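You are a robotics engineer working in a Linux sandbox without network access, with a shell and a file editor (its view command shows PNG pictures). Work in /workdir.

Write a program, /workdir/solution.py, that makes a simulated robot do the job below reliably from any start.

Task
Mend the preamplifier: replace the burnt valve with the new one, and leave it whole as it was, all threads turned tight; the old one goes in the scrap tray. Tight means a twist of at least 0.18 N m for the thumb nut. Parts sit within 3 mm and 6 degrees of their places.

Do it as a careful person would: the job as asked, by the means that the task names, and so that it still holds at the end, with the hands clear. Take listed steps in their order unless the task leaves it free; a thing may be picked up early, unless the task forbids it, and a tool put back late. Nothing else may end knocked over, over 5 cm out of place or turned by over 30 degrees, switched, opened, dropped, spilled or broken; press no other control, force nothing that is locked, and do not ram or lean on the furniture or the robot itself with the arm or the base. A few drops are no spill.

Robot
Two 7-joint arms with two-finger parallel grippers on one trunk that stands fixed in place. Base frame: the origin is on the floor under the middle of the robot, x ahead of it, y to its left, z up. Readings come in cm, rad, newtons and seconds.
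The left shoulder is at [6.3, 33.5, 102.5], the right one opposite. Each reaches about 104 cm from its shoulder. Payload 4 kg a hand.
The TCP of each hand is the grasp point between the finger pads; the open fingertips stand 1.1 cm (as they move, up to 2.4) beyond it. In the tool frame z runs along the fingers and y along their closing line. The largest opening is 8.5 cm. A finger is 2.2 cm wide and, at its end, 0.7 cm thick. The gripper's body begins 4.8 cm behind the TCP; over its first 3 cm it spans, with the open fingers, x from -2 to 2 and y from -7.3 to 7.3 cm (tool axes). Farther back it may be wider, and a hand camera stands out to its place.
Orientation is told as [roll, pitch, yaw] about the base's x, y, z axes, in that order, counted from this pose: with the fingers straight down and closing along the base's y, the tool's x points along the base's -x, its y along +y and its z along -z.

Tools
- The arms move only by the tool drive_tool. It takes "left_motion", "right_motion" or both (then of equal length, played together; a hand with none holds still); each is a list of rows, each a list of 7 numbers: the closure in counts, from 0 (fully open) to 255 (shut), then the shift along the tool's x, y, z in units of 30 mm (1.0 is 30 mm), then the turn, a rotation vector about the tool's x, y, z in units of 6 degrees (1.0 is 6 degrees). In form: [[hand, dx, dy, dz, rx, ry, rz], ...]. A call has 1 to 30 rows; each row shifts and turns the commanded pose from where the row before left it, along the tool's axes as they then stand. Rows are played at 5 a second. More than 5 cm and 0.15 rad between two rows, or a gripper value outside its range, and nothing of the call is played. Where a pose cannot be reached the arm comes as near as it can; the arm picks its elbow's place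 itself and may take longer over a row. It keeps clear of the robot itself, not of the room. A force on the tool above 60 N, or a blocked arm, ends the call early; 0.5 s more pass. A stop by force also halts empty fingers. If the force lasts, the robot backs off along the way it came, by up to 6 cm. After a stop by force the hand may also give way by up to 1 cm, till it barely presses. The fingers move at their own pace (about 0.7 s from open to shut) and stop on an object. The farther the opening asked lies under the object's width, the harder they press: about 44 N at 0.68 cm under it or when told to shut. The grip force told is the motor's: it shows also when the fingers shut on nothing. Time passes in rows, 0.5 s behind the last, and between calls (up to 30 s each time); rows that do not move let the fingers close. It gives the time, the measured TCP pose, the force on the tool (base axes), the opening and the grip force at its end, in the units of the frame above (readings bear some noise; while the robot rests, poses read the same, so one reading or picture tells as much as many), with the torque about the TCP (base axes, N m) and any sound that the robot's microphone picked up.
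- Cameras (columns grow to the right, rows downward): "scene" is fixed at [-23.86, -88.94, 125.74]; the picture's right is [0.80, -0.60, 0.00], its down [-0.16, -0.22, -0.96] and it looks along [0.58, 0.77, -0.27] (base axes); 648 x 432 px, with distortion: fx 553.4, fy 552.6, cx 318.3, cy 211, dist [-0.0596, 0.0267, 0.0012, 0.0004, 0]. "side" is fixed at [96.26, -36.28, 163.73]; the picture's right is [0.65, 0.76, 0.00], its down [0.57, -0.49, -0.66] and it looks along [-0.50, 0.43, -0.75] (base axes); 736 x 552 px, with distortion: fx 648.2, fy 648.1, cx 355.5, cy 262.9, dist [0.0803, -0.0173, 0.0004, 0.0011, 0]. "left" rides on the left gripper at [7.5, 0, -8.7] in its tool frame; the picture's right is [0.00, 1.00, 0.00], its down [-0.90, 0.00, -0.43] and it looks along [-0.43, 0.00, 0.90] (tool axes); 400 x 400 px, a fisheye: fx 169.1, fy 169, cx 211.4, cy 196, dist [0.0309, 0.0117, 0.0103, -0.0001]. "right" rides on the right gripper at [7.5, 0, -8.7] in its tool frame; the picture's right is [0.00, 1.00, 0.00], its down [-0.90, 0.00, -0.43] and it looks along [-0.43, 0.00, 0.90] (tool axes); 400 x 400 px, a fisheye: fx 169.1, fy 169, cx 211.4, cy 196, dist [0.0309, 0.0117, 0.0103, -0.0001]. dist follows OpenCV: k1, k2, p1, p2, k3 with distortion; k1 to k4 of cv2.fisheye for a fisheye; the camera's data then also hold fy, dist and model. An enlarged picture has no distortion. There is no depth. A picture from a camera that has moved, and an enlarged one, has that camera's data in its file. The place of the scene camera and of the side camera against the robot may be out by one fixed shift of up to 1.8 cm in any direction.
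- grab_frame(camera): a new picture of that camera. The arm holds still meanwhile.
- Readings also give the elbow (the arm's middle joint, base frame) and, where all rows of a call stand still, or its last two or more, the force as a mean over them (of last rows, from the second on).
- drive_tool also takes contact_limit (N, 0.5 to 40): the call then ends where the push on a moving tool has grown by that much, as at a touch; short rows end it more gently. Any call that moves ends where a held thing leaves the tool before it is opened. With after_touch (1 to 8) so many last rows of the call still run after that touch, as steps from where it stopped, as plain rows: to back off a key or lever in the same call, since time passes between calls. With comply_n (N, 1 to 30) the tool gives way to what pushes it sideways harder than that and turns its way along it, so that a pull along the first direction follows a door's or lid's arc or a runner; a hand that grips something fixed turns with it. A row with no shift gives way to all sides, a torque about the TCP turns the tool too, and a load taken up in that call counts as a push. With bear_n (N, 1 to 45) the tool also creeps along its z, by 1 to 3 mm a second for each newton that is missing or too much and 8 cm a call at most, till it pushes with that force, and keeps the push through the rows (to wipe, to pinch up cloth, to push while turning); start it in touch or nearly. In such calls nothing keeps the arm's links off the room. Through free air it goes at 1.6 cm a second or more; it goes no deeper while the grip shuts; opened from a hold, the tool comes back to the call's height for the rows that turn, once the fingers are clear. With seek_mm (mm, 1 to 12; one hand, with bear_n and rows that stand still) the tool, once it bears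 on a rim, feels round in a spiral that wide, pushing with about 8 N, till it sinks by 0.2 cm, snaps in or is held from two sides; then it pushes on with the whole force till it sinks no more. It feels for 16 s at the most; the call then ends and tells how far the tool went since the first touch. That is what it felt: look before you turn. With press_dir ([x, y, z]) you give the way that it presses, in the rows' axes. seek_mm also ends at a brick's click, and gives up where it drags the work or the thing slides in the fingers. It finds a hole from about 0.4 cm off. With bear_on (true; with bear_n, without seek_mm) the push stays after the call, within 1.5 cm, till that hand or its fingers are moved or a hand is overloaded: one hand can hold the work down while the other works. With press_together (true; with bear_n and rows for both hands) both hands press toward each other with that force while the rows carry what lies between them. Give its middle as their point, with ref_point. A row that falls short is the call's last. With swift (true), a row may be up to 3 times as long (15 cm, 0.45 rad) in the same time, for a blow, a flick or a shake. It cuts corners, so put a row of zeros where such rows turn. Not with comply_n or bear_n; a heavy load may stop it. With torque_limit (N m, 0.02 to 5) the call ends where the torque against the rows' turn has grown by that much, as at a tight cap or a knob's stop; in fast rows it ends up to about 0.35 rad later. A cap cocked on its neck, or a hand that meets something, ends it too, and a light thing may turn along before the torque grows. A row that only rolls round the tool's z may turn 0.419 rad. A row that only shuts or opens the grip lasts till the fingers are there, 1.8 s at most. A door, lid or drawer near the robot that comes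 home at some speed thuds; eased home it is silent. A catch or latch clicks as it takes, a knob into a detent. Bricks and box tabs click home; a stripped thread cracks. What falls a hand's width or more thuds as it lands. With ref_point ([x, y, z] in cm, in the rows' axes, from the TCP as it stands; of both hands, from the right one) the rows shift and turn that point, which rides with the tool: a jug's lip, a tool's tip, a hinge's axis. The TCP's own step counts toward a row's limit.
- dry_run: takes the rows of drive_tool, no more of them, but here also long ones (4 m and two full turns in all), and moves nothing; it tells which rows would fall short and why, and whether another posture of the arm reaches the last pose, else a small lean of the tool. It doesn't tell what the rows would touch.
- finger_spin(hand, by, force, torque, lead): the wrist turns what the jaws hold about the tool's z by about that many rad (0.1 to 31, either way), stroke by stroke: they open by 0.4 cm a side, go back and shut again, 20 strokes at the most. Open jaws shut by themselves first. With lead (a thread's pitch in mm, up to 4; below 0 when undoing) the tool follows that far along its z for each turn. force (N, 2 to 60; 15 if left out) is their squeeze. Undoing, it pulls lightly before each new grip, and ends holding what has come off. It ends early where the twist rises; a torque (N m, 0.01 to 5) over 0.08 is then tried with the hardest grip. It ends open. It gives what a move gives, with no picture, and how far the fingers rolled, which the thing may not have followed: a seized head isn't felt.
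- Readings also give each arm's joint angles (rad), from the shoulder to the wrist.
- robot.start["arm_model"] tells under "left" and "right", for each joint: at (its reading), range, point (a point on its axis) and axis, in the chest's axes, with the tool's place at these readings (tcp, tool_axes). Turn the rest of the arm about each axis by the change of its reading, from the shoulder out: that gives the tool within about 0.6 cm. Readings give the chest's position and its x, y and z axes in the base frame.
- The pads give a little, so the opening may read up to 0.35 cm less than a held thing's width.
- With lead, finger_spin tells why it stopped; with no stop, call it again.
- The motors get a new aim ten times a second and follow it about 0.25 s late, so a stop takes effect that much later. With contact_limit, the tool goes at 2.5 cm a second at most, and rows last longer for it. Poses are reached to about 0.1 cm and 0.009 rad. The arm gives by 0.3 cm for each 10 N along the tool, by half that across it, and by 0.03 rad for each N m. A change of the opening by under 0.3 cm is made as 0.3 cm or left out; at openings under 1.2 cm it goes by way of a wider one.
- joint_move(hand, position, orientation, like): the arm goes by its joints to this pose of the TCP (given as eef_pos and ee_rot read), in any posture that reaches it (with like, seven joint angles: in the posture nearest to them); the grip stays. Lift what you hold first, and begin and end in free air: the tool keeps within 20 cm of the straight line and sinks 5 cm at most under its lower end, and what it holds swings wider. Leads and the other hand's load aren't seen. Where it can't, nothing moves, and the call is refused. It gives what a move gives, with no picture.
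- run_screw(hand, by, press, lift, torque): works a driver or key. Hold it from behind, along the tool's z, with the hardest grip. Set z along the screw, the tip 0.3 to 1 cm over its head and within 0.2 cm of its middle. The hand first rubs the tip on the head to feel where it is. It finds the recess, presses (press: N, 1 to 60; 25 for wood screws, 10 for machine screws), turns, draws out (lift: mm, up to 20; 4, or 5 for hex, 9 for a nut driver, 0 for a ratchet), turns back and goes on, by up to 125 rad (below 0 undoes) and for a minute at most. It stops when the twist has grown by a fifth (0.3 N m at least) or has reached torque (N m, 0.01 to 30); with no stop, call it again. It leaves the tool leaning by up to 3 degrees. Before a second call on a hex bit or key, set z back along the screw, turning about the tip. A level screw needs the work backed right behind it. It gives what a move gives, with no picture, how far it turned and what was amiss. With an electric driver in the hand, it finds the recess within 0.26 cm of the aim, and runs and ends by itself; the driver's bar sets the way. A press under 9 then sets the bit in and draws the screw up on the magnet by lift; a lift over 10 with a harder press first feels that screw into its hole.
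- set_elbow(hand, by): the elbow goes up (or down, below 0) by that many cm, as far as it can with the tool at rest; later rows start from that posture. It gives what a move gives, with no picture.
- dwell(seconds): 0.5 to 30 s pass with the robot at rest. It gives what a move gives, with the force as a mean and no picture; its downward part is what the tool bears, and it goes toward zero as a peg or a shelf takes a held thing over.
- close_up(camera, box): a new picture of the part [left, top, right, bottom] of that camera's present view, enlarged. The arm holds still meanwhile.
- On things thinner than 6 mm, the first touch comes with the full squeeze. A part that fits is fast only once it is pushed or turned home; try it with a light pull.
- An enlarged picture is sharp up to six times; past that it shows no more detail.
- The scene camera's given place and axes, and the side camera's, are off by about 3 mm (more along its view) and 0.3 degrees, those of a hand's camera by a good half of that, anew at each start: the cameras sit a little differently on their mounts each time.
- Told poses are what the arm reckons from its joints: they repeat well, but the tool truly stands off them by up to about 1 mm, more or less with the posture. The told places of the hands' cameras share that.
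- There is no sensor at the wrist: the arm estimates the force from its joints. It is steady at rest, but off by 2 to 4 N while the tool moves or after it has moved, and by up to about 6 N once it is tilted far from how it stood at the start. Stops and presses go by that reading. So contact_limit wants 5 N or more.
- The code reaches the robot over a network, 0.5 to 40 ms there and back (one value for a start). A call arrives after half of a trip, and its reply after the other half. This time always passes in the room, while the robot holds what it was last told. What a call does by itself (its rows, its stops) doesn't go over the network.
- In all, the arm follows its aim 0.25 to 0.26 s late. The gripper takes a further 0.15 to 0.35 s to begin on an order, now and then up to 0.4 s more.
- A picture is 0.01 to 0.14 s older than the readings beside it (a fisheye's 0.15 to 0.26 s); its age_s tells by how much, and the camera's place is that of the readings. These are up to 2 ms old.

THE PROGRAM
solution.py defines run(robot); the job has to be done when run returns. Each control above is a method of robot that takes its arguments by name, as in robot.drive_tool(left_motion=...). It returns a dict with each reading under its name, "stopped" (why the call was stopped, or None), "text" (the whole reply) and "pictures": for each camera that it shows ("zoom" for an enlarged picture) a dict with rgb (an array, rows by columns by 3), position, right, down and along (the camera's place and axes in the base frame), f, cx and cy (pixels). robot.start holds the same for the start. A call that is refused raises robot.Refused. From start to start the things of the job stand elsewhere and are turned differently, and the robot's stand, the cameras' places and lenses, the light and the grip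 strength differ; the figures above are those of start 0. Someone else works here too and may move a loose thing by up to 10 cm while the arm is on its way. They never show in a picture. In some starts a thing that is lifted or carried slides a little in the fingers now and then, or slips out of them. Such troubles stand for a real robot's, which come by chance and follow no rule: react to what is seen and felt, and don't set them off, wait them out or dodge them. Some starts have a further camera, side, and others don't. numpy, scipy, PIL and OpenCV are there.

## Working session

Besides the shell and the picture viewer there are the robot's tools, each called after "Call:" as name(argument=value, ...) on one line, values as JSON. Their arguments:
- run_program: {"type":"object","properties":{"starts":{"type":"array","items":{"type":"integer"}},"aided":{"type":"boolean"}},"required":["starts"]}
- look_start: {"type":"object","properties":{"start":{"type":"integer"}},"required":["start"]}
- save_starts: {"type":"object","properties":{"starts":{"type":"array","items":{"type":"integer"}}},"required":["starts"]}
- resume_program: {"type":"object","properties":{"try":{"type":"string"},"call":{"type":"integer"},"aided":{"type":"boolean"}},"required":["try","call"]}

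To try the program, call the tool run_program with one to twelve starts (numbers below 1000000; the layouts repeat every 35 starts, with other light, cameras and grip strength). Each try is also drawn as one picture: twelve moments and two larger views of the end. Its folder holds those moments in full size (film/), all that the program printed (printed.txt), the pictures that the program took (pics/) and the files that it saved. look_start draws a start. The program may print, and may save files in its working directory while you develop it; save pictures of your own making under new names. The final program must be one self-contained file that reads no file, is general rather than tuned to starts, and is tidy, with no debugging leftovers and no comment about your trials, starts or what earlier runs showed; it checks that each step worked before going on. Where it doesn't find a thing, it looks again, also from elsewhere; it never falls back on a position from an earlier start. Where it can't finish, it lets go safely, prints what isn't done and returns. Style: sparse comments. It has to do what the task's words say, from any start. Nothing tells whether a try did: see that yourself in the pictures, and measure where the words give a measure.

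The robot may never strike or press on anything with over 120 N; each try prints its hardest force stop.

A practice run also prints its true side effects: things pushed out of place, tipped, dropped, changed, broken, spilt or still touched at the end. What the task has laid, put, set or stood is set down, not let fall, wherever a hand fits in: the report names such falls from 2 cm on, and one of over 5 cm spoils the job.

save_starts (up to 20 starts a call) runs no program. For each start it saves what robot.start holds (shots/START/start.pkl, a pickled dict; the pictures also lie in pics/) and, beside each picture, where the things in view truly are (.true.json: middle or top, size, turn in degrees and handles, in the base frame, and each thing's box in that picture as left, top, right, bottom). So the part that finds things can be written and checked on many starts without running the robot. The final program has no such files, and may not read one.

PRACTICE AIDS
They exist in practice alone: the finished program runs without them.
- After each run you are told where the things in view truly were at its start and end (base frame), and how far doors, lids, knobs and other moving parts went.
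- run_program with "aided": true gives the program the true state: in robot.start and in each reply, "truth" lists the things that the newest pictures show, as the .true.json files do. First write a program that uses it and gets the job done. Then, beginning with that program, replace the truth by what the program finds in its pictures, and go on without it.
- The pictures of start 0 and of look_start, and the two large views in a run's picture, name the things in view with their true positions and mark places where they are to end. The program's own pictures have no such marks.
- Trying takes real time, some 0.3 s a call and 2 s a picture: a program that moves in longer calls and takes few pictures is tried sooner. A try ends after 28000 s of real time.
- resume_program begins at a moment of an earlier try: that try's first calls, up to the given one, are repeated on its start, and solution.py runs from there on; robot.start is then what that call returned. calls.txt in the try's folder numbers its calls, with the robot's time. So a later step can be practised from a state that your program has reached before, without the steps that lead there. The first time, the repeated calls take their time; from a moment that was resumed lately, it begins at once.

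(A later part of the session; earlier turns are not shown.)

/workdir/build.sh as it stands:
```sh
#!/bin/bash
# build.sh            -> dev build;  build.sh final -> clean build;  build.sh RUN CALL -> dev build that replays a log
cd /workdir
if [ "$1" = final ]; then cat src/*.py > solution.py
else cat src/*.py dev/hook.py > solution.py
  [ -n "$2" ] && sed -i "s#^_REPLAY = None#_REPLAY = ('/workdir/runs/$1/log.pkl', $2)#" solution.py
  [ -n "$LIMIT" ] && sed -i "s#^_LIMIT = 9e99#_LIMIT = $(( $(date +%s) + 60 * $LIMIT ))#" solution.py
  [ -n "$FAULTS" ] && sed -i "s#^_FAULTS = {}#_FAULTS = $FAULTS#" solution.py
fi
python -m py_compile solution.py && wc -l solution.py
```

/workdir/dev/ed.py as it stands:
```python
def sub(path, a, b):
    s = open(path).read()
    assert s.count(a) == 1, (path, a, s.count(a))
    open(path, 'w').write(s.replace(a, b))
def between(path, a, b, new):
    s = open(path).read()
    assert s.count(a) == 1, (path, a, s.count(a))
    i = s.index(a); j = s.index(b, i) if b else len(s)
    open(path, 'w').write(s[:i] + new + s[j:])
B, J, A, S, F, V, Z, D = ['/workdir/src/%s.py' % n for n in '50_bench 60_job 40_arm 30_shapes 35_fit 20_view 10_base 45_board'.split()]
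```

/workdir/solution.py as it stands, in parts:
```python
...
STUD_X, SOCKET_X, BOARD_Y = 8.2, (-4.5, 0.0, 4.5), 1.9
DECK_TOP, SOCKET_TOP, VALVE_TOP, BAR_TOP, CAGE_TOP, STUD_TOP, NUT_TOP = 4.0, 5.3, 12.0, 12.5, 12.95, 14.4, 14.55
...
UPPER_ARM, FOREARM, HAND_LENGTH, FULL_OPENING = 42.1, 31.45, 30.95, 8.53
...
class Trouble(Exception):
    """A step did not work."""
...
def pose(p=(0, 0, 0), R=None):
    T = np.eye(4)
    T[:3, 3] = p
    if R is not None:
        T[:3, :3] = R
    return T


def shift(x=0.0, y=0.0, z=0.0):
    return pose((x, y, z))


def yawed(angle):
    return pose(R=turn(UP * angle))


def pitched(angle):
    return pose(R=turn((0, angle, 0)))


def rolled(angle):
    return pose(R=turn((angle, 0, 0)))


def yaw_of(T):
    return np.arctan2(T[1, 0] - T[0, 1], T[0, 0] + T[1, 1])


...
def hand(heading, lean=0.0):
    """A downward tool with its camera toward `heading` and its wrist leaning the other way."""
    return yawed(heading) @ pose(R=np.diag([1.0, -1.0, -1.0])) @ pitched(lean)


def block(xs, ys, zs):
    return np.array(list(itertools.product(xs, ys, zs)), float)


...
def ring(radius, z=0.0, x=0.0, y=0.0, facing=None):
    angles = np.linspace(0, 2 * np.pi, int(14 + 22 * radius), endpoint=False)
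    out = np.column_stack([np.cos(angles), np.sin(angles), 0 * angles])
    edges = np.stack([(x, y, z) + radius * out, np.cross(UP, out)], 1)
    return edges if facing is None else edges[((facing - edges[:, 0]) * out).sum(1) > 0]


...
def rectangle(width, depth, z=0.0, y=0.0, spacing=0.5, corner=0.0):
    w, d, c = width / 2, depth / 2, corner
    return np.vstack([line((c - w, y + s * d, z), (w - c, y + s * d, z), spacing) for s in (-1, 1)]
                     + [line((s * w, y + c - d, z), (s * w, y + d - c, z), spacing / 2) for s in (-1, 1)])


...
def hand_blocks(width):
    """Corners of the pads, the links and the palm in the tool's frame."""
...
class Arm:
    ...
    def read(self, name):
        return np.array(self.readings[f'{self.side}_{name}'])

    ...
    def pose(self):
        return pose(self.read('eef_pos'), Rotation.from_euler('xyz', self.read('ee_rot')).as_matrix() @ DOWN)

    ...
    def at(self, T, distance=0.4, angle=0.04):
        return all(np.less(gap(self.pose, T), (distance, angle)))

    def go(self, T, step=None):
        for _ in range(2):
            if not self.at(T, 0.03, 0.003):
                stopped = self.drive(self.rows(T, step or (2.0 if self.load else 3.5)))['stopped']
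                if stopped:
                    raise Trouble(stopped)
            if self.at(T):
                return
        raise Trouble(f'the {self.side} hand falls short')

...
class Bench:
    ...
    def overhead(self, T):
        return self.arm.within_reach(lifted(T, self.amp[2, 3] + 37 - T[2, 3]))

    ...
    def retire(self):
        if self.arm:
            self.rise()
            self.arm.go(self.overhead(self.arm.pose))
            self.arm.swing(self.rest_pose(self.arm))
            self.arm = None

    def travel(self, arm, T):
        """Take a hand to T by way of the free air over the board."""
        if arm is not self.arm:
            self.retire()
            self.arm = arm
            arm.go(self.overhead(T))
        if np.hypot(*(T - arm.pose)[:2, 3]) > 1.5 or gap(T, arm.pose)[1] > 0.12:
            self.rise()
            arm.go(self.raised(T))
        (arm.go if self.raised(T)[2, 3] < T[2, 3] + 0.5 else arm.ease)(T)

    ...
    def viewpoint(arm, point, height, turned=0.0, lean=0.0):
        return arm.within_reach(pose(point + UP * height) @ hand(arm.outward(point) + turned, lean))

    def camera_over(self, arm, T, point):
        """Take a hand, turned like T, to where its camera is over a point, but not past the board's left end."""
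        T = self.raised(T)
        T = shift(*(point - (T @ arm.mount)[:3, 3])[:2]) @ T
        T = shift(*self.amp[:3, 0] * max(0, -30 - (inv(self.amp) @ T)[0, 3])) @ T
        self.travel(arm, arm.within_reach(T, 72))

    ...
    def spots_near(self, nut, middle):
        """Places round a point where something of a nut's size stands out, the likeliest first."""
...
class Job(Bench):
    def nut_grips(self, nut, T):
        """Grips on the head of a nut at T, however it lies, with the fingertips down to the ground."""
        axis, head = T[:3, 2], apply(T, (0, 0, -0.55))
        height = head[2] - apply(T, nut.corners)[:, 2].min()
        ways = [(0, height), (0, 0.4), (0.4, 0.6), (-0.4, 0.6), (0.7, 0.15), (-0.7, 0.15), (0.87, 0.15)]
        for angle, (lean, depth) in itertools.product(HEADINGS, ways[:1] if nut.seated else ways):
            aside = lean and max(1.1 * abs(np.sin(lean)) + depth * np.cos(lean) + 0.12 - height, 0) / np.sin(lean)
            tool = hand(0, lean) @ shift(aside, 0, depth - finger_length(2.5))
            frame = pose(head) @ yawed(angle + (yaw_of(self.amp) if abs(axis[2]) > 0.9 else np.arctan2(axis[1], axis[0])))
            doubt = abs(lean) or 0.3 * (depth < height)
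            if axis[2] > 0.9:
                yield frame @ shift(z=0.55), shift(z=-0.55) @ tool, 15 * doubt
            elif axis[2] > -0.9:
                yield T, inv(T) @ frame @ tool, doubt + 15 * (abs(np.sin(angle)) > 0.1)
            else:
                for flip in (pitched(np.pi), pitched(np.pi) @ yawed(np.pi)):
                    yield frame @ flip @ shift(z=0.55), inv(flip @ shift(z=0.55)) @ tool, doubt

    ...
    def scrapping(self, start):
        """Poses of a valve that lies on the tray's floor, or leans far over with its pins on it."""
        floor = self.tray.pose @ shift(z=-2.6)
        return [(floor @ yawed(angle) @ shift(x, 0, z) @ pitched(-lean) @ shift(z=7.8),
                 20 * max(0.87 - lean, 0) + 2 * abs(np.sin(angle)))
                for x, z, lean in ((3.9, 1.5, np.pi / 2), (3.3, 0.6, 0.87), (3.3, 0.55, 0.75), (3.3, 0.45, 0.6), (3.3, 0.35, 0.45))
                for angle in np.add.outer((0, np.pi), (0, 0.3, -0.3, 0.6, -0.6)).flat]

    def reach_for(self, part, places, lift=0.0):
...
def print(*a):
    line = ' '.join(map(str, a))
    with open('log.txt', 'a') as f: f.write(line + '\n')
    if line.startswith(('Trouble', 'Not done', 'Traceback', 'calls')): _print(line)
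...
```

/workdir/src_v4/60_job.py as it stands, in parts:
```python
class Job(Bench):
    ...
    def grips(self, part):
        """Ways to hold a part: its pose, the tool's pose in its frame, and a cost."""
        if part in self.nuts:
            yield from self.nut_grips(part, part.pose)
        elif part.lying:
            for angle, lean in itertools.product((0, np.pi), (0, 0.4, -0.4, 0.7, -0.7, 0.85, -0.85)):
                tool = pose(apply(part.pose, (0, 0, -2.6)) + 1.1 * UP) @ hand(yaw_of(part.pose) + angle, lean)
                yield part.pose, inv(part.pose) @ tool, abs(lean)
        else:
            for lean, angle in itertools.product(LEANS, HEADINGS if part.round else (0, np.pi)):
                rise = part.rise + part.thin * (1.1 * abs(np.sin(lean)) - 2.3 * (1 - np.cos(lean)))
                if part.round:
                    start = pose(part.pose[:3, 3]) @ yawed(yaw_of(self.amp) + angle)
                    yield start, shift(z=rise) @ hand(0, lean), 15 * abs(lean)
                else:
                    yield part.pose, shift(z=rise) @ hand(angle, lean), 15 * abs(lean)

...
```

```bash
cd /workdir && cat src/10_base.py src/20_view.py src/30_shapes.py src/35_fit.py src/45_board.py
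```

```text
"""Replace the preamplifier's burnt valve. Lengths are in cm, angles in rad, poses are 4x4 matrices."""
import functools
import itertools

import cv2
import numpy as np
from scipy.ndimage import maximum_filter
from scipy.optimize import least_squares
from scipy.spatial.transform import Rotation

# The amplifier's frame lies on the mat midway between the studs: x to the right, y away from the robot.
# A part's frame lies at the middle of its top.
STUD_X, SOCKET_X, BOARD_Y = 8.2, (-4.5, 0.0, 4.5), 1.9
DECK_TOP, SOCKET_TOP, VALVE_TOP, BAR_TOP, CAGE_TOP, STUD_TOP, NUT_TOP = 4.0, 5.3, 12.0, 12.5, 12.95, 14.4, 14.55
PITCH, THREAD, TIGHT = 0.1, 0.6, 0.5
UPPER_ARM, FOREARM, HAND_LENGTH, FULL_OPENING = 42.1, 31.45, 30.95, 8.53

CAMERA_AXES = ('right', 'down', 'along')
HEADINGS = np.radians(np.arange(0, 360, 30))
LEANS = (0, 0.1, -0.1, 0.2, -0.2, 0.3, -0.3, 0.4)
UP = np.array([0.0, 0.0, 1.0])
DOWN = np.diag([-1.0, 1.0, -1.0])


class Trouble(Exception):
    """A step did not work."""


def turn(vector):
    return cv2.Rodrigues(np.asarray(vector, float))[0]


def turn_of(R):
    return Rotation.from_matrix(R).as_rotvec()


def pose(p=(0, 0, 0), R=None):
    T = np.eye(4)
    T[:3, 3] = p
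    if R is not None:
        T[:3, :3] = R
    return T


def shift(x=0.0, y=0.0, z=0.0):
    return pose((x, y, z))


def yawed(angle):
    return pose(R=turn(UP * angle))


def pitched(angle):
    return pose(R=turn((0, angle, 0)))


def rolled(angle):
    return pose(R=turn((angle, 0, 0)))


def yaw_of(T):
    return np.arctan2(T[1, 0] - T[0, 1], T[0, 0] + T[1, 1])


def apply(T, points):
    return np.asarray(points, float) @ T[:3, :3].T + T[:3, 3]


def gap(A, B):
    """Distance and angle between two poses."""
    return np.linalg.norm(A[:3, 3] - B[:3, 3]), np.linalg.norm(turn_of(A[:3, :3].T @ B[:3, :3]))


def lifted(T, height):
    return shift(z=height) @ T


def at_height(T, other):
    return lifted(T, (other - T)[2, 3])


def level(T):
    return pose(T[:3, 3]) @ yawed(yaw_of(T))


def hand(heading, lean=0.0):
    """A downward tool with its camera toward `heading` and its wrist leaning the other way."""
    return yawed(heading) @ pose(R=np.diag([1.0, -1.0, -1.0])) @ pitched(lean)


def block(xs, ys, zs):
    return np.array(list(itertools.product(xs, ys, zs)), float)


inv = np.linalg.inv


class View:
    """A picture with its camera; `error` is the camera's shift and turn on its mount."""

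    def __init__(self, picture, error=np.zeros(6), cover=()):
        self.picture, self.rgb, self.cover = picture, picture['rgb'], list(cover)
        axes = np.array([picture[k] for k in CAMERA_AXES], float)
        self.eye = picture['position'] + error[:3] @ axes
        self.axes = turn(error[3:]) @ axes
        self.tensors, self.clear = {}, None

    def project(self, points):
        pic = self.picture
        d = (points - self.eye) @ self.axes.T
        side = np.hypot(d[..., 0], d[..., 1]) + 1e-9
        if pic.get('model') == 'fisheye':
            angle = np.arctan2(side, d[..., 2])
            radius = angle * np.polyval([*pic['dist'][::-1], 1], np.minimum(angle, 1.4) ** 2)
        else:
            radius = side / np.maximum(d[..., 2], 1e-3)
            if 'dist' in pic:
                radius = radius * np.polyval([*pic['dist'][1::-1], 1], np.minimum(radius, 1.5) ** 2)
        return d[..., :2] * (radius / side)[..., None] * (pic['f'], pic.get('fy', pic['f'])) + (pic['cx'], pic['cy'])

    @staticmethod
    def sample(image, pixels):
        return cv2.remap(image, pixels.astype(np.float32), None, cv2.INTER_LINEAR)

    def mask(self):
        """1 where the picture shows the room, 0 where the hand is in the way."""
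        if self.clear is None:
            self.clear = np.ones(self.rgb.shape[:2], np.float32)
            for corners in self.cover:
                hull = cv2.convexHull(np.clip(self.project(corners), -2e4, 2e4).astype(np.int32))
                cv2.fillConvexPoly(self.clear, hull, 0)
        return self.clear

    def colours(self, points):
        """Colours at an (n, m, 3) array of points, and whether these are in sight."""
        pixels = self.project(points)
        return self.sample(self.rgb.astype(np.float32), pixels), self.sample(self.mask(), pixels) > 0.9

    def edge_strength(self, pixels, along, blur):
        """Contrast of edges that run in the given directions at the given pixels."""
        if blur not in self.tensors:
            r, g, b = np.log(cv2.GaussianBlur(self.rgb.astype(np.float32), (0, 0), blur) + 20).transpose(2, 0, 1)
            channels = np.dstack([(r + g + b) / 3, 0.8 * (r - b), 0.8 * (r - g)])
            gx, gy = (cv2.Scharr(channels, -1, *d, scale=2.5 * blur / 32) for d in ((1, 0), (0, 1)))
            tensor = np.dstack([(gx * gx).sum(2), (gx * gy).sum(2), (gy * gy).sum(2)])
            self.tensors[blur] = tensor * self.mask()[..., None]
        xx, xy, yy = self.sample(self.tensors[blur], pixels).transpose(2, 0, 1)
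        tx, ty = (along / (np.linalg.norm(along, axis=-1, keepdims=True) + 1e-9)).transpose(2, 0, 1)
        lengthwise = np.maximum(xx * tx * tx + 2 * xy * tx * ty + yy * ty * ty, 0)
        return np.maximum(np.sqrt(np.maximum(xx + yy - lengthwise, 0)) - np.sqrt(lengthwise), 0)


def blueness(rgb):
    r, g, b = np.moveaxis(rgb, -1, 0)
    return np.clip((np.minimum(g, b) - r) / (g + 15) / 0.08, 0, 1) * (b < 1.7 * g)


def redness(rgb):
    r, g, b = np.moveaxis(rgb, -1, 0)
    return np.clip(((r - np.maximum(g, b)) / (r + 15) - 0.5) / 0.12, 0, 1) * (g < 1.3 * b + 5)


def streaks(rgb):
    """How much more orange than their surroundings narrow stripes are."""
    r, g, b = np.log(cv2.GaussianBlur(rgb.astype(np.float32), (0, 0), 1) + 8).transpose(2, 0, 1)
    orange = np.clip(np.minimum(r - g, g - b), 0.2, 0.7)
    stripes = cv2.morphologyEx(orange, cv2.MORPH_TOPHAT, cv2.getStructuringElement(cv2.MORPH_ELLIPSE, (41, 41)))
    return cv2.GaussianBlur(np.minimum(stripes, 0.25), (0, 0), 2.5)


def spottiness(rgb, radius):
    """How much a spot differs from its surroundings on nearly all sides, the more the yellower it is."""
    r, g, b = np.log(cv2.GaussianBlur(rgb, (0, 0), radius / 4) + 20).transpose(2, 0, 1)
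    colour = np.dstack([(r + g + b) / 6, r - b, r - g])
    ways = np.round(radius * np.column_stack([np.cos(HEADINGS), np.sin(HEADINGS)])).astype(int)
    contrasts = [np.linalg.norm(colour - np.roll(colour, way, (0, 1)), axis=2) for way in ways]
    return np.sort(contrasts, axis=0)[1] * (r > b) * np.clip((g - b) / 0.45, 0.3, 1)


def plane(frame, xs, ys, z=0.0):
    return apply(frame, np.stack([*np.meshgrid(xs, ys), np.full((len(ys), len(xs)), z)], -1))



# An outline is an array of edge points, each with the edge's direction, as seen from `eye` in the thing's frame.
def ring(radius, z=0.0, x=0.0, y=0.0, facing=None):
    angles = np.linspace(0, 2 * np.pi, int(14 + 22 * radius), endpoint=False)
    out = np.column_stack([np.cos(angles), np.sin(angles), 0 * angles])
    edges = np.stack([(x, y, z) + radius * out, np.cross(UP, out)], 1)
    return edges if facing is None else edges[((facing - edges[:, 0]) * out).sum(1) > 0]


def line(a, b, spacing=0.5):
    a, b = np.array(a, float), np.array(b, float)
    length = np.linalg.norm(b - a)
    points = np.linspace(a, b, int(length / spacing) + 3)[1:-1]
    return np.stack([points, np.broadcast_to((b - a) / length, points.shape)], 1)


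def rectangle(width, depth, z=0.0, y=0.0, spacing=0.5, corner=0.0):
    w, d, c = width / 2, depth / 2, corner
    return np.vstack([line((c - w, y + s * d, z), (w - c, y + s * d, z), spacing) for s in (-1, 1)]
                     + [line((s * w, y + c - d, z), (s * w, y + d - c, z), spacing / 2) for s in (-1, 1)])


def flanks(eye, radius, low, high):
    """The two sides of an upright cylinder."""
    distance = np.hypot(*eye[:2])
    if distance < 1.5 * radius:
        return np.zeros((0, 2, 3))
    angles = np.arctan2(eye[1], eye[0]) + np.array([-1, 1]) * np.arccos(radius / distance)
    feet = radius * np.column_stack([np.cos(angles), np.sin(angles)])
    return np.vstack([line((*foot, low), (*foot, high), 0.2) for foot in feet])


def dome(eye, radius, z):
    """The skyline of the upper half of a ball."""
    sight = eye - z * UP
    distance = np.linalg.norm(sight)
    R = Rotation.align_vectors([sight], [UP])[0].as_matrix()
    edges = ring(radius * np.sqrt(1 - (radius / distance) ** 2), radius ** 2 / distance) @ R.T
    edges[:, 0] += z * UP
    return edges[edges[:, 0, 2] > z]


def cylinder(eye, radius, low, high):
    rims = [ring(radius, z, facing=None if whole else eye) for z, whole in ((high, eye[2] > high), (low, eye[2] < low))]
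    return np.vstack([*rims, flanks(eye, radius, low, high)])


def nut_outline(eye):
    if eye[2] > np.hypot(*eye[:2]):
        return np.vstack([ring(1.285, -0.03), ring(0.35, -0.04), ring(1.3, -1.1, facing=eye)[::2]])
    collar = behind(lambda eye: cylinder(eye, 0.68, -1.6, -1.1), [((-1.2, -1.2, -1.1), (1.2, 1.2, 0))])(eye)
    holes = [ring(0.35, z) for z, in_sight in ((0, eye[2] > 3), (-1.6, eye[2] < -4)) if in_sight]
    return np.vstack([cylinder(eye, 1.285, -1.08, -0.03), collar, *holes])


def cage_outline(eye):
    return np.vstack([rectangle(21, 5.6), ring(0.4, x=-STUD_X), ring(0.4, x=STUD_X)])


def bar_outline(eye):
    middle, half = -0.4 * UP, np.array([9.5, 1.7, 0.4])
    sight, edges = eye - middle, []
    for (a, b, c), (s, t) in itertools.product(((0, 1, 2), (1, 2, 0), (2, 0, 1)), itertools.product((-1, 1), repeat=2)):
        if (s * sight[a] > half[a]) != (t * sight[b] > half[b]):
            ends = np.zeros((2, 3))
            ends[:, a], ends[:, b], ends[:, c] = s, t, (-1, 1)
            edges.append(line(*middle + half * ends, 0.5 if c == 0 else 0.25))
    if abs(sight[2]) > 0.3 * abs(sight[1]):
        edges += [ring(1.08, 0.4 * np.sign(sight[2]) - 0.4, x)[::2] for x in SOCKET_X]
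    return np.vstack(edges)


def valve_outline(eye):
    return np.vstack([dome(eye, 1.41, -1.2), flanks(eye, 1.39, -5.1, -1.2)[::2],
                      ring(1.55, -5.12, facing=eye), ring(1.55, -6.47, facing=eye), flanks(eye, 1.55, -6.47, -5.12)])


def burnt_outline(eye):
    return np.vstack([valve_outline(eye), ring(1.4, -1.96, facing=eye)])


def socket_outline(eye):
    return np.vstack([ring(radius) for radius in (1.68, 1.04, 0.68, 0.46)])


def stud_outline(eye):
    return np.vstack([ring(0.2), ring(0.3, -0.1, facing=-eye), flanks(eye, 0.3, -1.3, -0.1)])


def tray_outline(eye):
    return np.vstack([rectangle(11.5, 8.5, corner=0.7), rectangle(10.9, 7.9, corner=0.7)])


def chassis_outline(eye):
    return np.vstack([rectangle(23.9, 14.9, DECK_TOP, 2.47, 0.8, 0.3)] + [ring(1.18, 9.0, x, 6.9)[::2] for x in (3.0, 7.5)])


def moved(outline, T):
    """The outline of a thing that stands at T."""
    def placed(eye):
        edges = outline(apply(inv(T), eye)) @ T[:3, :3].T
        edges[:, 0] += T[:3, 3]
        return edges
    return placed


def joined(*outlines):
    return lambda eye: np.vstack([outline(eye) for outline in outlines])


def behind(outline, boxes):
    """What is left of an outline behind boxes, each given by its lowest and highest corner."""
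    def visible(eye):
        edges = outline(eye)
        for corners in boxes:
            crossings = (np.array(corners)[:, None] - eye) / (edges[:, 0] - eye + 1e-9)
            enter, leave = crossings.min(0).max(1), crossings.max(0).min(1)
            edges = edges[enter > np.minimum(leave, 0.97)]
        return edges
    return visible


def nudged(T, x):
    return T @ pose(x[:3], turn(x[3:]))


def trace(view, outline, T):
    """Pixels of an outline, its normals there, and how they move along these as the pose changes."""
    points, tangents = outline(apply(inv(T), view.eye)).transpose(1, 0, 2)
    steps = [tangents, *np.eye(3), *(np.cross(axis, points) for axis in np.eye(3))]
    pixels = view.project(apply(T, points))
    motion = (view.project(apply(T, np.array([points + 1e-3 * step for step in steps]))) - pixels) / 1e-3
    normals = motion[0, :, ::-1] * (1, -1) / (np.linalg.norm(motion[0], axis=1, keepdims=True) + 1e-9)
    return pixels, normals, (motion[1:] * normals).sum(2).T


def nearest_edges(view, outline, T, reach):
    """For each outline point: whether it is in sight, the offset and strength of the best edge across it, and its motion."""
    pixels, normals, motion = trace(view, outline, T)
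    offsets = np.linspace(-reach, reach, 25)
    along = np.repeat(normals[:, None, ::-1] * (1, -1), len(offsets), 1)
    strength = view.edge_strength(pixels[:, None] + offsets[:, None] * normals[:, None], along, 1 + reach // 8)
    before, here, after = strength[:, :-2], strength[:, 1:-1], strength[:, 2:]
    merit = np.log1p(here / 0.03) * (here > before) * (here >= after) * np.exp(-(offsets[1:-1] / reach) ** 2)
    at = np.arange(len(pixels)), merit.argmax(1)
    between = (after - before)[at] / (2 * (2 * here - before - after)[at] + 1e-9)
    miss = offsets[at[1] + 1] + np.clip(between, -1, 1) * reach / 12
    return view.sample(view.mask(), pixels[None])[0] > 0.9, miss, here[at] * (merit[at] > 0), motion


def refine(views, outline, T, slack, reach, x):
    """Pull an outline onto the pictures' edges; `slack` is how well T is known, in its own axes.

    Gives the pose and the share of the outline that lies on edges."""
    prior = np.diag(1 / np.maximum(slack, 1e-6) ** 2)
    for reach in (reach, 0.7 * reach, 4.0, 3.0, 3.0, 3.0):
        seen, *edges = map(np.concatenate, zip(*(nearest_edges(view, outline, nudged(T, x), reach) for view in views)))
        if seen.mean() < 0.25:
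            return T, 0.0
        miss, strength, motion = (values[seen] for values in edges)
        firm, step = np.clip(strength / 0.05 - 0.2, 0, 1), np.zeros(6)
        variance = 1 + 0.03 ** 2 * (motion[:, :2] ** 2).sum(1).mean()
        for _ in range(4):
            weight = firm * 20 / seen.sum() / variance / (1 + ((miss - motion @ step) / (0.3 * reach)) ** 2)
            step = np.linalg.solve(motion.T * weight @ motion + prior, motion.T * weight @ miss - prior @ x)
        x = x + step
    return nudged(T, x), np.sum(firm / (1 + ((miss - motion @ step) / 2) ** 4)) / max(seen.sum(), 0.6 * len(seen))


def search(view, outline, T, span, count):
    """The best matches on a grid of poses within `span` of T, and the grid's step in pixels."""
    extent = np.multiply(span, np.sqrt((trace(view, outline, T)[2] ** 2).mean(0)))
    step = 3.0
    while np.prod(2 * np.round(extent / step) + 1) > 40000:
        step *= 1.15
    sizes = 2 * np.round(extent / step).astype(int) + 1
    ticks = [np.linspace(-s, s, n) if n > 1 else [0.0] for s, n in zip(span, sizes)]
    shifts, turns = (np.array(list(itertools.product(*part))) for part in (ticks[:3], ticks[3:]))
    scores = np.zeros((len(shifts), len(turns)))
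    for k, vector in enumerate(turns):
        edges = moved(outline, pose(R=turn(vector)))(apply(inv(T), view.eye))
        points, tangents = edges[np.linspace(0, len(edges) - 1, 70).astype(int)].transpose(1, 0, 2)
        for part in np.array_split(np.arange(len(shifts)), len(shifts) // 5000 + 1):
            pixels, ahead = (view.project(apply(T, p + shifts[part, None])) for p in (points, points + 0.01 * tangents))
            strength = view.edge_strength(pixels, ahead - pixels, round(0.5 * step, 1))
            scores[part, k] = np.log1p(np.minimum(strength, 0.4) / 0.03).mean(1)
    peaks = scores * (scores == maximum_filter(scores.reshape(sizes), 3).reshape(scores.shape))
    best = zip(*np.unravel_index(np.argsort(-peaks, axis=None)[:count], peaks.shape))
    return [np.r_[shifts[i], turns[k]] for i, k in best if peaks[i, k] > 0], step


def matches(view, outline, T, span, slack=None, count=4):
    """Fitted poses within `span` of T with their shares, the best first."""
    slack = np.array(span if slack is None else slack, float)
    starts, step = search(view, outline, T, span, count)
    fits = [refine([view], outline, T, slack, max(5.0, 1.5 * step), x) for x in [np.zeros(6), *starts]]

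    def merit(fit):
        change = inv(T) @ fit[0]
        surprise = np.sum((np.r_[change[:3, 3], turn_of(change[:3, :3])] / np.maximum(slack, 1e-3)) ** 2)
        return fit[1] - min(0.02 * surprise, 0.15)

    return sorted(fits, key=merit, reverse=True)


def strongest(fits, count):
    return sorted(fits, key=lambda fit: -fit[1])[:count]


def orange_lines(views, points, length, count=6):
    """Poses of lines, along x, that run through an array of points and lie on orange stripes in the pictures."""
    maps = [streaks(view.rgb) * view.mask() for view in views]

    def votes(places):
        return sum(view.sample(image, view.project(places)) for view, image in zip(views, maps))

    def line_votes(lines):
        heading, slope = lines[:, 3:].T
        ways = np.column_stack([np.cos(heading) * np.cos(slope), np.sin(heading) * np.cos(slope), -np.sin(slope)])
        return votes(lines[:, None, :3] + np.linspace(-length / 2, length / 2, 19)[:, None] * ways[:, None]).sum(1)

    random, odds = np.random.default_rng(0), votes(points).ravel().astype(float) ** 6 + 1e-12
    middles = random.choice(points.reshape(-1, 3), 30000, p=odds / odds.sum())
    lines = np.column_stack([middles, random.uniform(0, np.pi, len(middles)), random.normal(0, 0.4, len(middles))])
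    lines = lines[np.argsort(-line_votes(lines))]
    for _ in range(count):
        best = lines[0]
        for spread in (1, 0.5, 0.25):
            near = best + spread * random.normal(0, (0.7, 0.7, 0.7, 0.06, 0.06), (1000, 5))
            best = near[line_votes(near).argmax()]
        T = pose(best[:3]) @ yawed(best[3]) @ pitched(best[4])
        yield T
        lines = lines[1:][(abs(apply(inv(T), lines[1:, :3])) > (5, 2.5, 4)).any(1)]
        if not len(lines):
            return


def board_guesses(views):
    """Poses of the amplifier's frame at which the pictures show a blue mat with a gap in its middle."""
    xs, ys = np.arange(-20.0, 120), np.arange(-110.0, 110)
    grid = plane(np.eye(4), np.arange(-45.0, 46), np.arange(-45.0, 46))
    guesses = []
    for height in range(68, 88, 3):
        blue, red, seen = np.zeros((3, len(ys), len(xs)), np.float32)
        for view in views:
            rgb, visible = view.colours(plane(np.eye(4), xs, ys, height))
            visible &= rgb.max(-1) > 12
            blue, red, seen = blue + blueness(rgb) * visible, red + redness(rgb) * visible, seen + visible
        blue, red = blue / (seen + 0.3), red / (seen + 0.3)
        for yaw in np.radians(np.arange(-180, 180, 4)):
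            u, v, _ = np.moveaxis(apply(inv(shift(y=BOARD_Y)) @ yawed(-yaw), grid), -1, 0)
            inside = np.minimum(33 - abs(u), 9 - abs(v))
            mat = 1.0 * ((inside > 0) & (abs(u) > 13)) - 0.8 * ((inside < -1) & (inside > -5)) - 0.5 * (
                (abs(u) < 10) & (abs(v) < 6))
            tray = 1.0 * ((inside > 0) & (u > 18))
            score = sum(cv2.filter2D(image, -1, kernel, borderType=cv2.BORDER_CONSTANT)
                        for image, kernel in ((blue, mat), (red, tray)))
            score *= np.add.outer(ys * np.cos(yaw), -xs * np.sin(yaw)) > 0
            row, column = np.unravel_index(score.argmax(), score.shape)
            guesses.append((score.max(), shift(xs[column], ys[row], height) @ yawed(yaw)))
    return [T for _, T in sorted(guesses, key=lambda guess: -guess[0])[:3]]
```

```bash
cd /workdir && python - <<'EOF'
exec(open('dev/ed.py').read())
sub(A, """    def go(self, T, step=None):
        for _ in range(2):""", """    def go(self, T, step=None, leeway=0.4):
        for _ in range(2):""")
sub(A, """            if self.at(T):
                return
        raise Trouble(f'the {self.side} hand falls short')""", """            if self.at(T, leeway, leeway / 10):
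                return
        raise Trouble(f'the {self.side} hand falls short')""")
sub(B, "self.arm.go(self.overhead(self.arm.pose))", "self.arm.go(self.overhead(self.arm.pose), leeway=4)")
sub(B, "arm.go(self.overhead(T))", "arm.go(self.overhead(T), leeway=4)")
EOF
./build.sh final; awk 'length>120 {print FILENAME": "FNR": "length": "$0}' src/*.py; python -m pyflakes solution.py 2>&1 | head
```

```text
1498 solution.py
src/30_shapes.py: 96: 124:     return np.vstack([rectangle(23.9, 14.9, DECK_TOP, 2.47, 0.8, 0.3)] + [ring(1.18, 9.0, x, 6.9)[::2] for x in (3.0, 7.5)])
src/35_fit.py: 18: 125:     """For each outline point: whether it is in sight, the offset and strength of the best edge across it, and its motion."""
src/40_arm.py: 19: 124:     blocks = hand_blocks(width)[:4] + [block((-6.2, 9.3), (-2, 2), (-12, -7.2)), block((4, 8.5), (-4.7, 4.7), (-17, -13.5)),
src/40_arm.py: 64: 124:         """The wrist's distance from the shoulder and the joint angles, with the elbow up and all roll in the last joint."""
src/40_arm.py: 69: 122:         droop = np.pi / 2 - np.arctan2(way[2] - UPPER_ARM * np.cos(slant), np.hypot(*way[:2]) - UPPER_ARM * np.sin(slant))
src/50_bench.py: 124: 126:         alike = [T @ shift(z=-0.4) @ flip @ shift(z=0.4) for flip in (np.eye(4), rolled(np.pi), pitched(np.pi), yawed(np.pi))]
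src/50_bench.py: 168: 122:             (0, 2.5, DECK_TOP, 12, 7.5), (5.25, -5.6, 3, 3.2, 0.7), (-6.25, 7.2, 9.3, 4.1, 2.2), (5.25, 6.9, 9, 3.7, 1.5),
src/50_bench.py: 358: 130:         fresh = [spot for spot in self.spots_near(nut, middle) if all(np.hypot(*(spot - old)[:2]) > 1.5 for old in self.searched)]
src/50_bench.py: 370: 130:             self.camera_over(arm, self.viewpoint(arm, middle * (1, 1, 0), self.amp[2, 3] + 25), middle + 11 * yawed(angle)[:3, 0])
src/60_job.py: 12: 122:             frame = pose(head) @ yawed(angle + (yaw_of(self.amp) if abs(axis[2]) > 0.9 else np.arctan2(axis[1], axis[0])))
src/60_job.py: 45: 130:                 yield pose(part.pose[:3, 3]) @ yawed(yaw_of(self.amp) + angle), shift(z=part.rise) @ hand(0, lean), 15 * abs(lean)
src/60_job.py: 120: 131:                 for x, z, lean in ((3.9, 1.5, np.pi / 2), (3.3, 0.6, 0.87), (3.3, 0.55, 0.75), (3.3, 0.45, 0.6), (3.3, 0.35, 0.45))
python3.13: No module named pyflakes
```

```bash
cd /workdir && python - <<'EOF'
exec(open('dev/ed.py').read())
sub(S, """    return np.vstack([rectangle(23.9, 14.9, DECK_TOP, 2.47, 0.8, 0.3)] + [ring(1.18, 9.0, x, 6.9)[::2] for x in (3.0, 7.5)])
""", """    cans = [ring(1.18, 9.0, x, 6.9)[::2] for x in (3.0, 7.5)]
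    return np.vstack([rectangle(23.9, 14.9, DECK_TOP, 2.47, 0.8, 0.3), *cans])
""")
sub(F, '''"""For each outline point: whether it is in sight, the offset and strength of the best edge across it, and its motion."""''',
       '''"""For each outline point: whether it is in sight, the best edge's offset and strength, and the point's motion."""''')
sub(A, """    blocks = hand_blocks(width)[:4] + [block((-6.2, 9.3), (-2, 2), (-12, -7.2)), block((4, 8.5), (-4.7, 4.7), (-17, -13.5)),
                                       block((-1.8, 1.8), (-6.4, 6.4), (-8, -5.3))]
""", """    blocks = [*hand_blocks(width)[:4], block((-6.2, 9.3), (-2, 2), (-12, -7.2)),
              block((4, 8.5), (-4.7, 4.7), (-17, -13.5)), block((-1.8, 1.8), (-6.4, 6.4), (-8, -5.3))]
""")
sub(A, '''"""The wrist's distance from the shoulder and the joint angles, with the elbow up and all roll in the last joint."""''',
       '''"""The wrist's distance from the shoulder, and joint angles with the elbow up and all roll in the last joint."""''')
sub(A, """        droop = np.pi / 2 - np.arctan2(way[2] - UPPER_ARM * np.cos(slant), np.hypot(*way[:2]) - UPPER_ARM * np.sin(slant))
        droop %= 2 * np.pi
""", """        out, up = np.hypot(*way[:2]) - UPPER_ARM * np.sin(slant), way[2] - UPPER_ARM * np.cos(slant)
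        droop = (np.pi / 2 - np.arctan2(up, out)) % (2 * np.pi)
""")
sub(B, """        alike = [T @ shift(z=-0.4) @ flip @ shift(z=0.4) for flip in (np.eye(4), rolled(np.pi), pitched(np.pi), yawed(np.pi))]
""", """        flips = np.eye(4), rolled(np.pi), pitched(np.pi), yawed(np.pi)
        alike = [T @ shift(z=-0.4) @ flip @ shift(z=0.4) for flip in flips]
""")
sub(B, """            (0, 2.5, DECK_TOP, 12, 7.5), (5.25, -5.6, 3, 3.2, 0.7), (-6.25, 7.2, 9.3, 4.1, 2.2), (5.25, 6.9, 9, 3.7, 1.5),
            (-STUD_X, 0, STUD_TOP, 0.6, 0.6), (STUD_X, 0, STUD_TOP, 0.6, 0.6))]
""", """            (0, 2.5, DECK_TOP, 12, 7.5), (5.25, -5.6, 3, 3.2, 0.7), (-6.25, 7.2, 9.3, 4.1, 2.2),
            (5.25, 6.9, 9, 3.7, 1.5), (-STUD_X, 0, STUD_TOP, 0.6, 0.6), (STUD_X, 0, STUD_TOP, 0.6, 0.6))]
""")
sub(B, """        fresh = [spot for spot in self.spots_near(nut, middle) if all(np.hypot(*(spot - old)[:2]) > 1.5 for old in self.searched)]
""", """        fresh = [spot for spot in self.spots_near(nut, middle)
                 if all(np.hypot(*(spot - old)[:2]) > 1.5 for old in self.searched)]
""")
sub(B, """            self.camera_over(arm, self.viewpoint(arm, middle * (1, 1, 0), self.amp[2, 3] + 25), middle + 11 * yawed(angle)[:3, 0])
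""", """            T = self.viewpoint(arm, middle * (1, 1, 0), self.amp[2, 3] + 25)
            self.camera_over(arm, T, middle + 11 * yawed(angle)[:3, 0])
""")
sub(J, """        ways = [(0, height), (0, 0.4),""", """        heading = yaw_of(self.amp) if abs(axis[2]) > 0.9 else np.arctan2(axis[1], axis[0])
        ways = [(0, height), (0, 0.4),""")
sub(J, """yawed(angle + (yaw_of(self.amp) if abs(axis[2]) > 0.9 else np.arctan2(axis[1], axis[0])))""", "yawed(heading + angle)")
sub(J, """                yield pose(part.pose[:3, 3]) @ yawed(yaw_of(self.amp) + angle), shift(z=part.rise) @ hand(0, lean), 15 * abs(lean)
""", """                start = pose(part.pose[:3, 3]) @ yawed(yaw_of(self.amp) + angle)
                yield start, shift(z=part.rise) @ hand(0, lean), 15 * abs(lean)
""")
sub(J, """        return [(floor @ yawed(angle) @ shift(x, 0, z) @ pitched(-lean) @ shift(z=7.8),
                 20 * max(0.87 - lean, 0) + 2 * abs(np.sin(angle)))
                for x, z, lean in ((3.9, 1.5, np.pi / 2), (3.3, 0.6, 0.87), (3.3, 0.55, 0.75), (3.3, 0.45, 0.6), (3.3, 0.35, 0.45))
                for angle in np.add.outer((0, np.pi), (0, 0.3, -0.3, 0.6, -0.6)).flat]
""", """        feet = (3.9, 1.5, np.pi / 2), (3.3, 0.6, 0.87), (3.3, 0.55, 0.75), (3.3, 0.45, 0.6), (3.3, 0.35, 0.45)
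        return [(floor @ yawed(angle) @ shift(x, 0, z) @ pitched(-lean) @ shift(z=7.8),
                 20 * max(0.87 - lean, 0) + 2 * abs(np.sin(angle)))
                for x, z, lean in feet for angle in np.add.outer((0, np.pi), (0, 0.3, -0.3, 0.6, -0.6)).flat]
""")
EOF
./build.sh final; awk 'length>120 {print FILENAME": "FNR": "length": "$0}' src/*.py
python - <<'EOF'
import ast,re
s=open('/workdir/solution.py').read()
t=ast.parse(s)
names=set()
for n in ast.walk(t):
    if isinstance(n,(ast.FunctionDef,ast.ClassDef)): names.add(n.name)
    if isinstance(n,ast.Name) and isinstance(n.ctx,ast.Store): names.add(n.id)
    if isinstance(n,ast.Attribute) and isinstance(n.ctx,ast.Store): names.add(n.attr)
    if isinstance(n,ast.arg): names.add(n.arg)
for n in sorted(names):
    if len(re.findall(r'\b'+n+r'\b',s))<2: print('once:',n)
# per function unused locals
for f in ast.walk(t):
    if isinstance(f,ast.FunctionDef):
        st={n.id for n in ast.walk(f) if isinstance(n,ast.Name) and isinstance(n.ctx,ast.Store)}|{a.arg for a in f.args.args}
        ld={n.id for n in ast.walk(f) if isinstance(n,ast.Name) and isinstance(n.ctx,ast.Load)}
        u=st-ld-{'_','self'}
        if u: print(f.name,u)
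EOF
```

```text
1504 solution.py
cage_outline {'eye'}
socket_outline {'eye'}
tray_outline {'eye'}
chassis_outline {'eye'}
scrapping {'start'}
```

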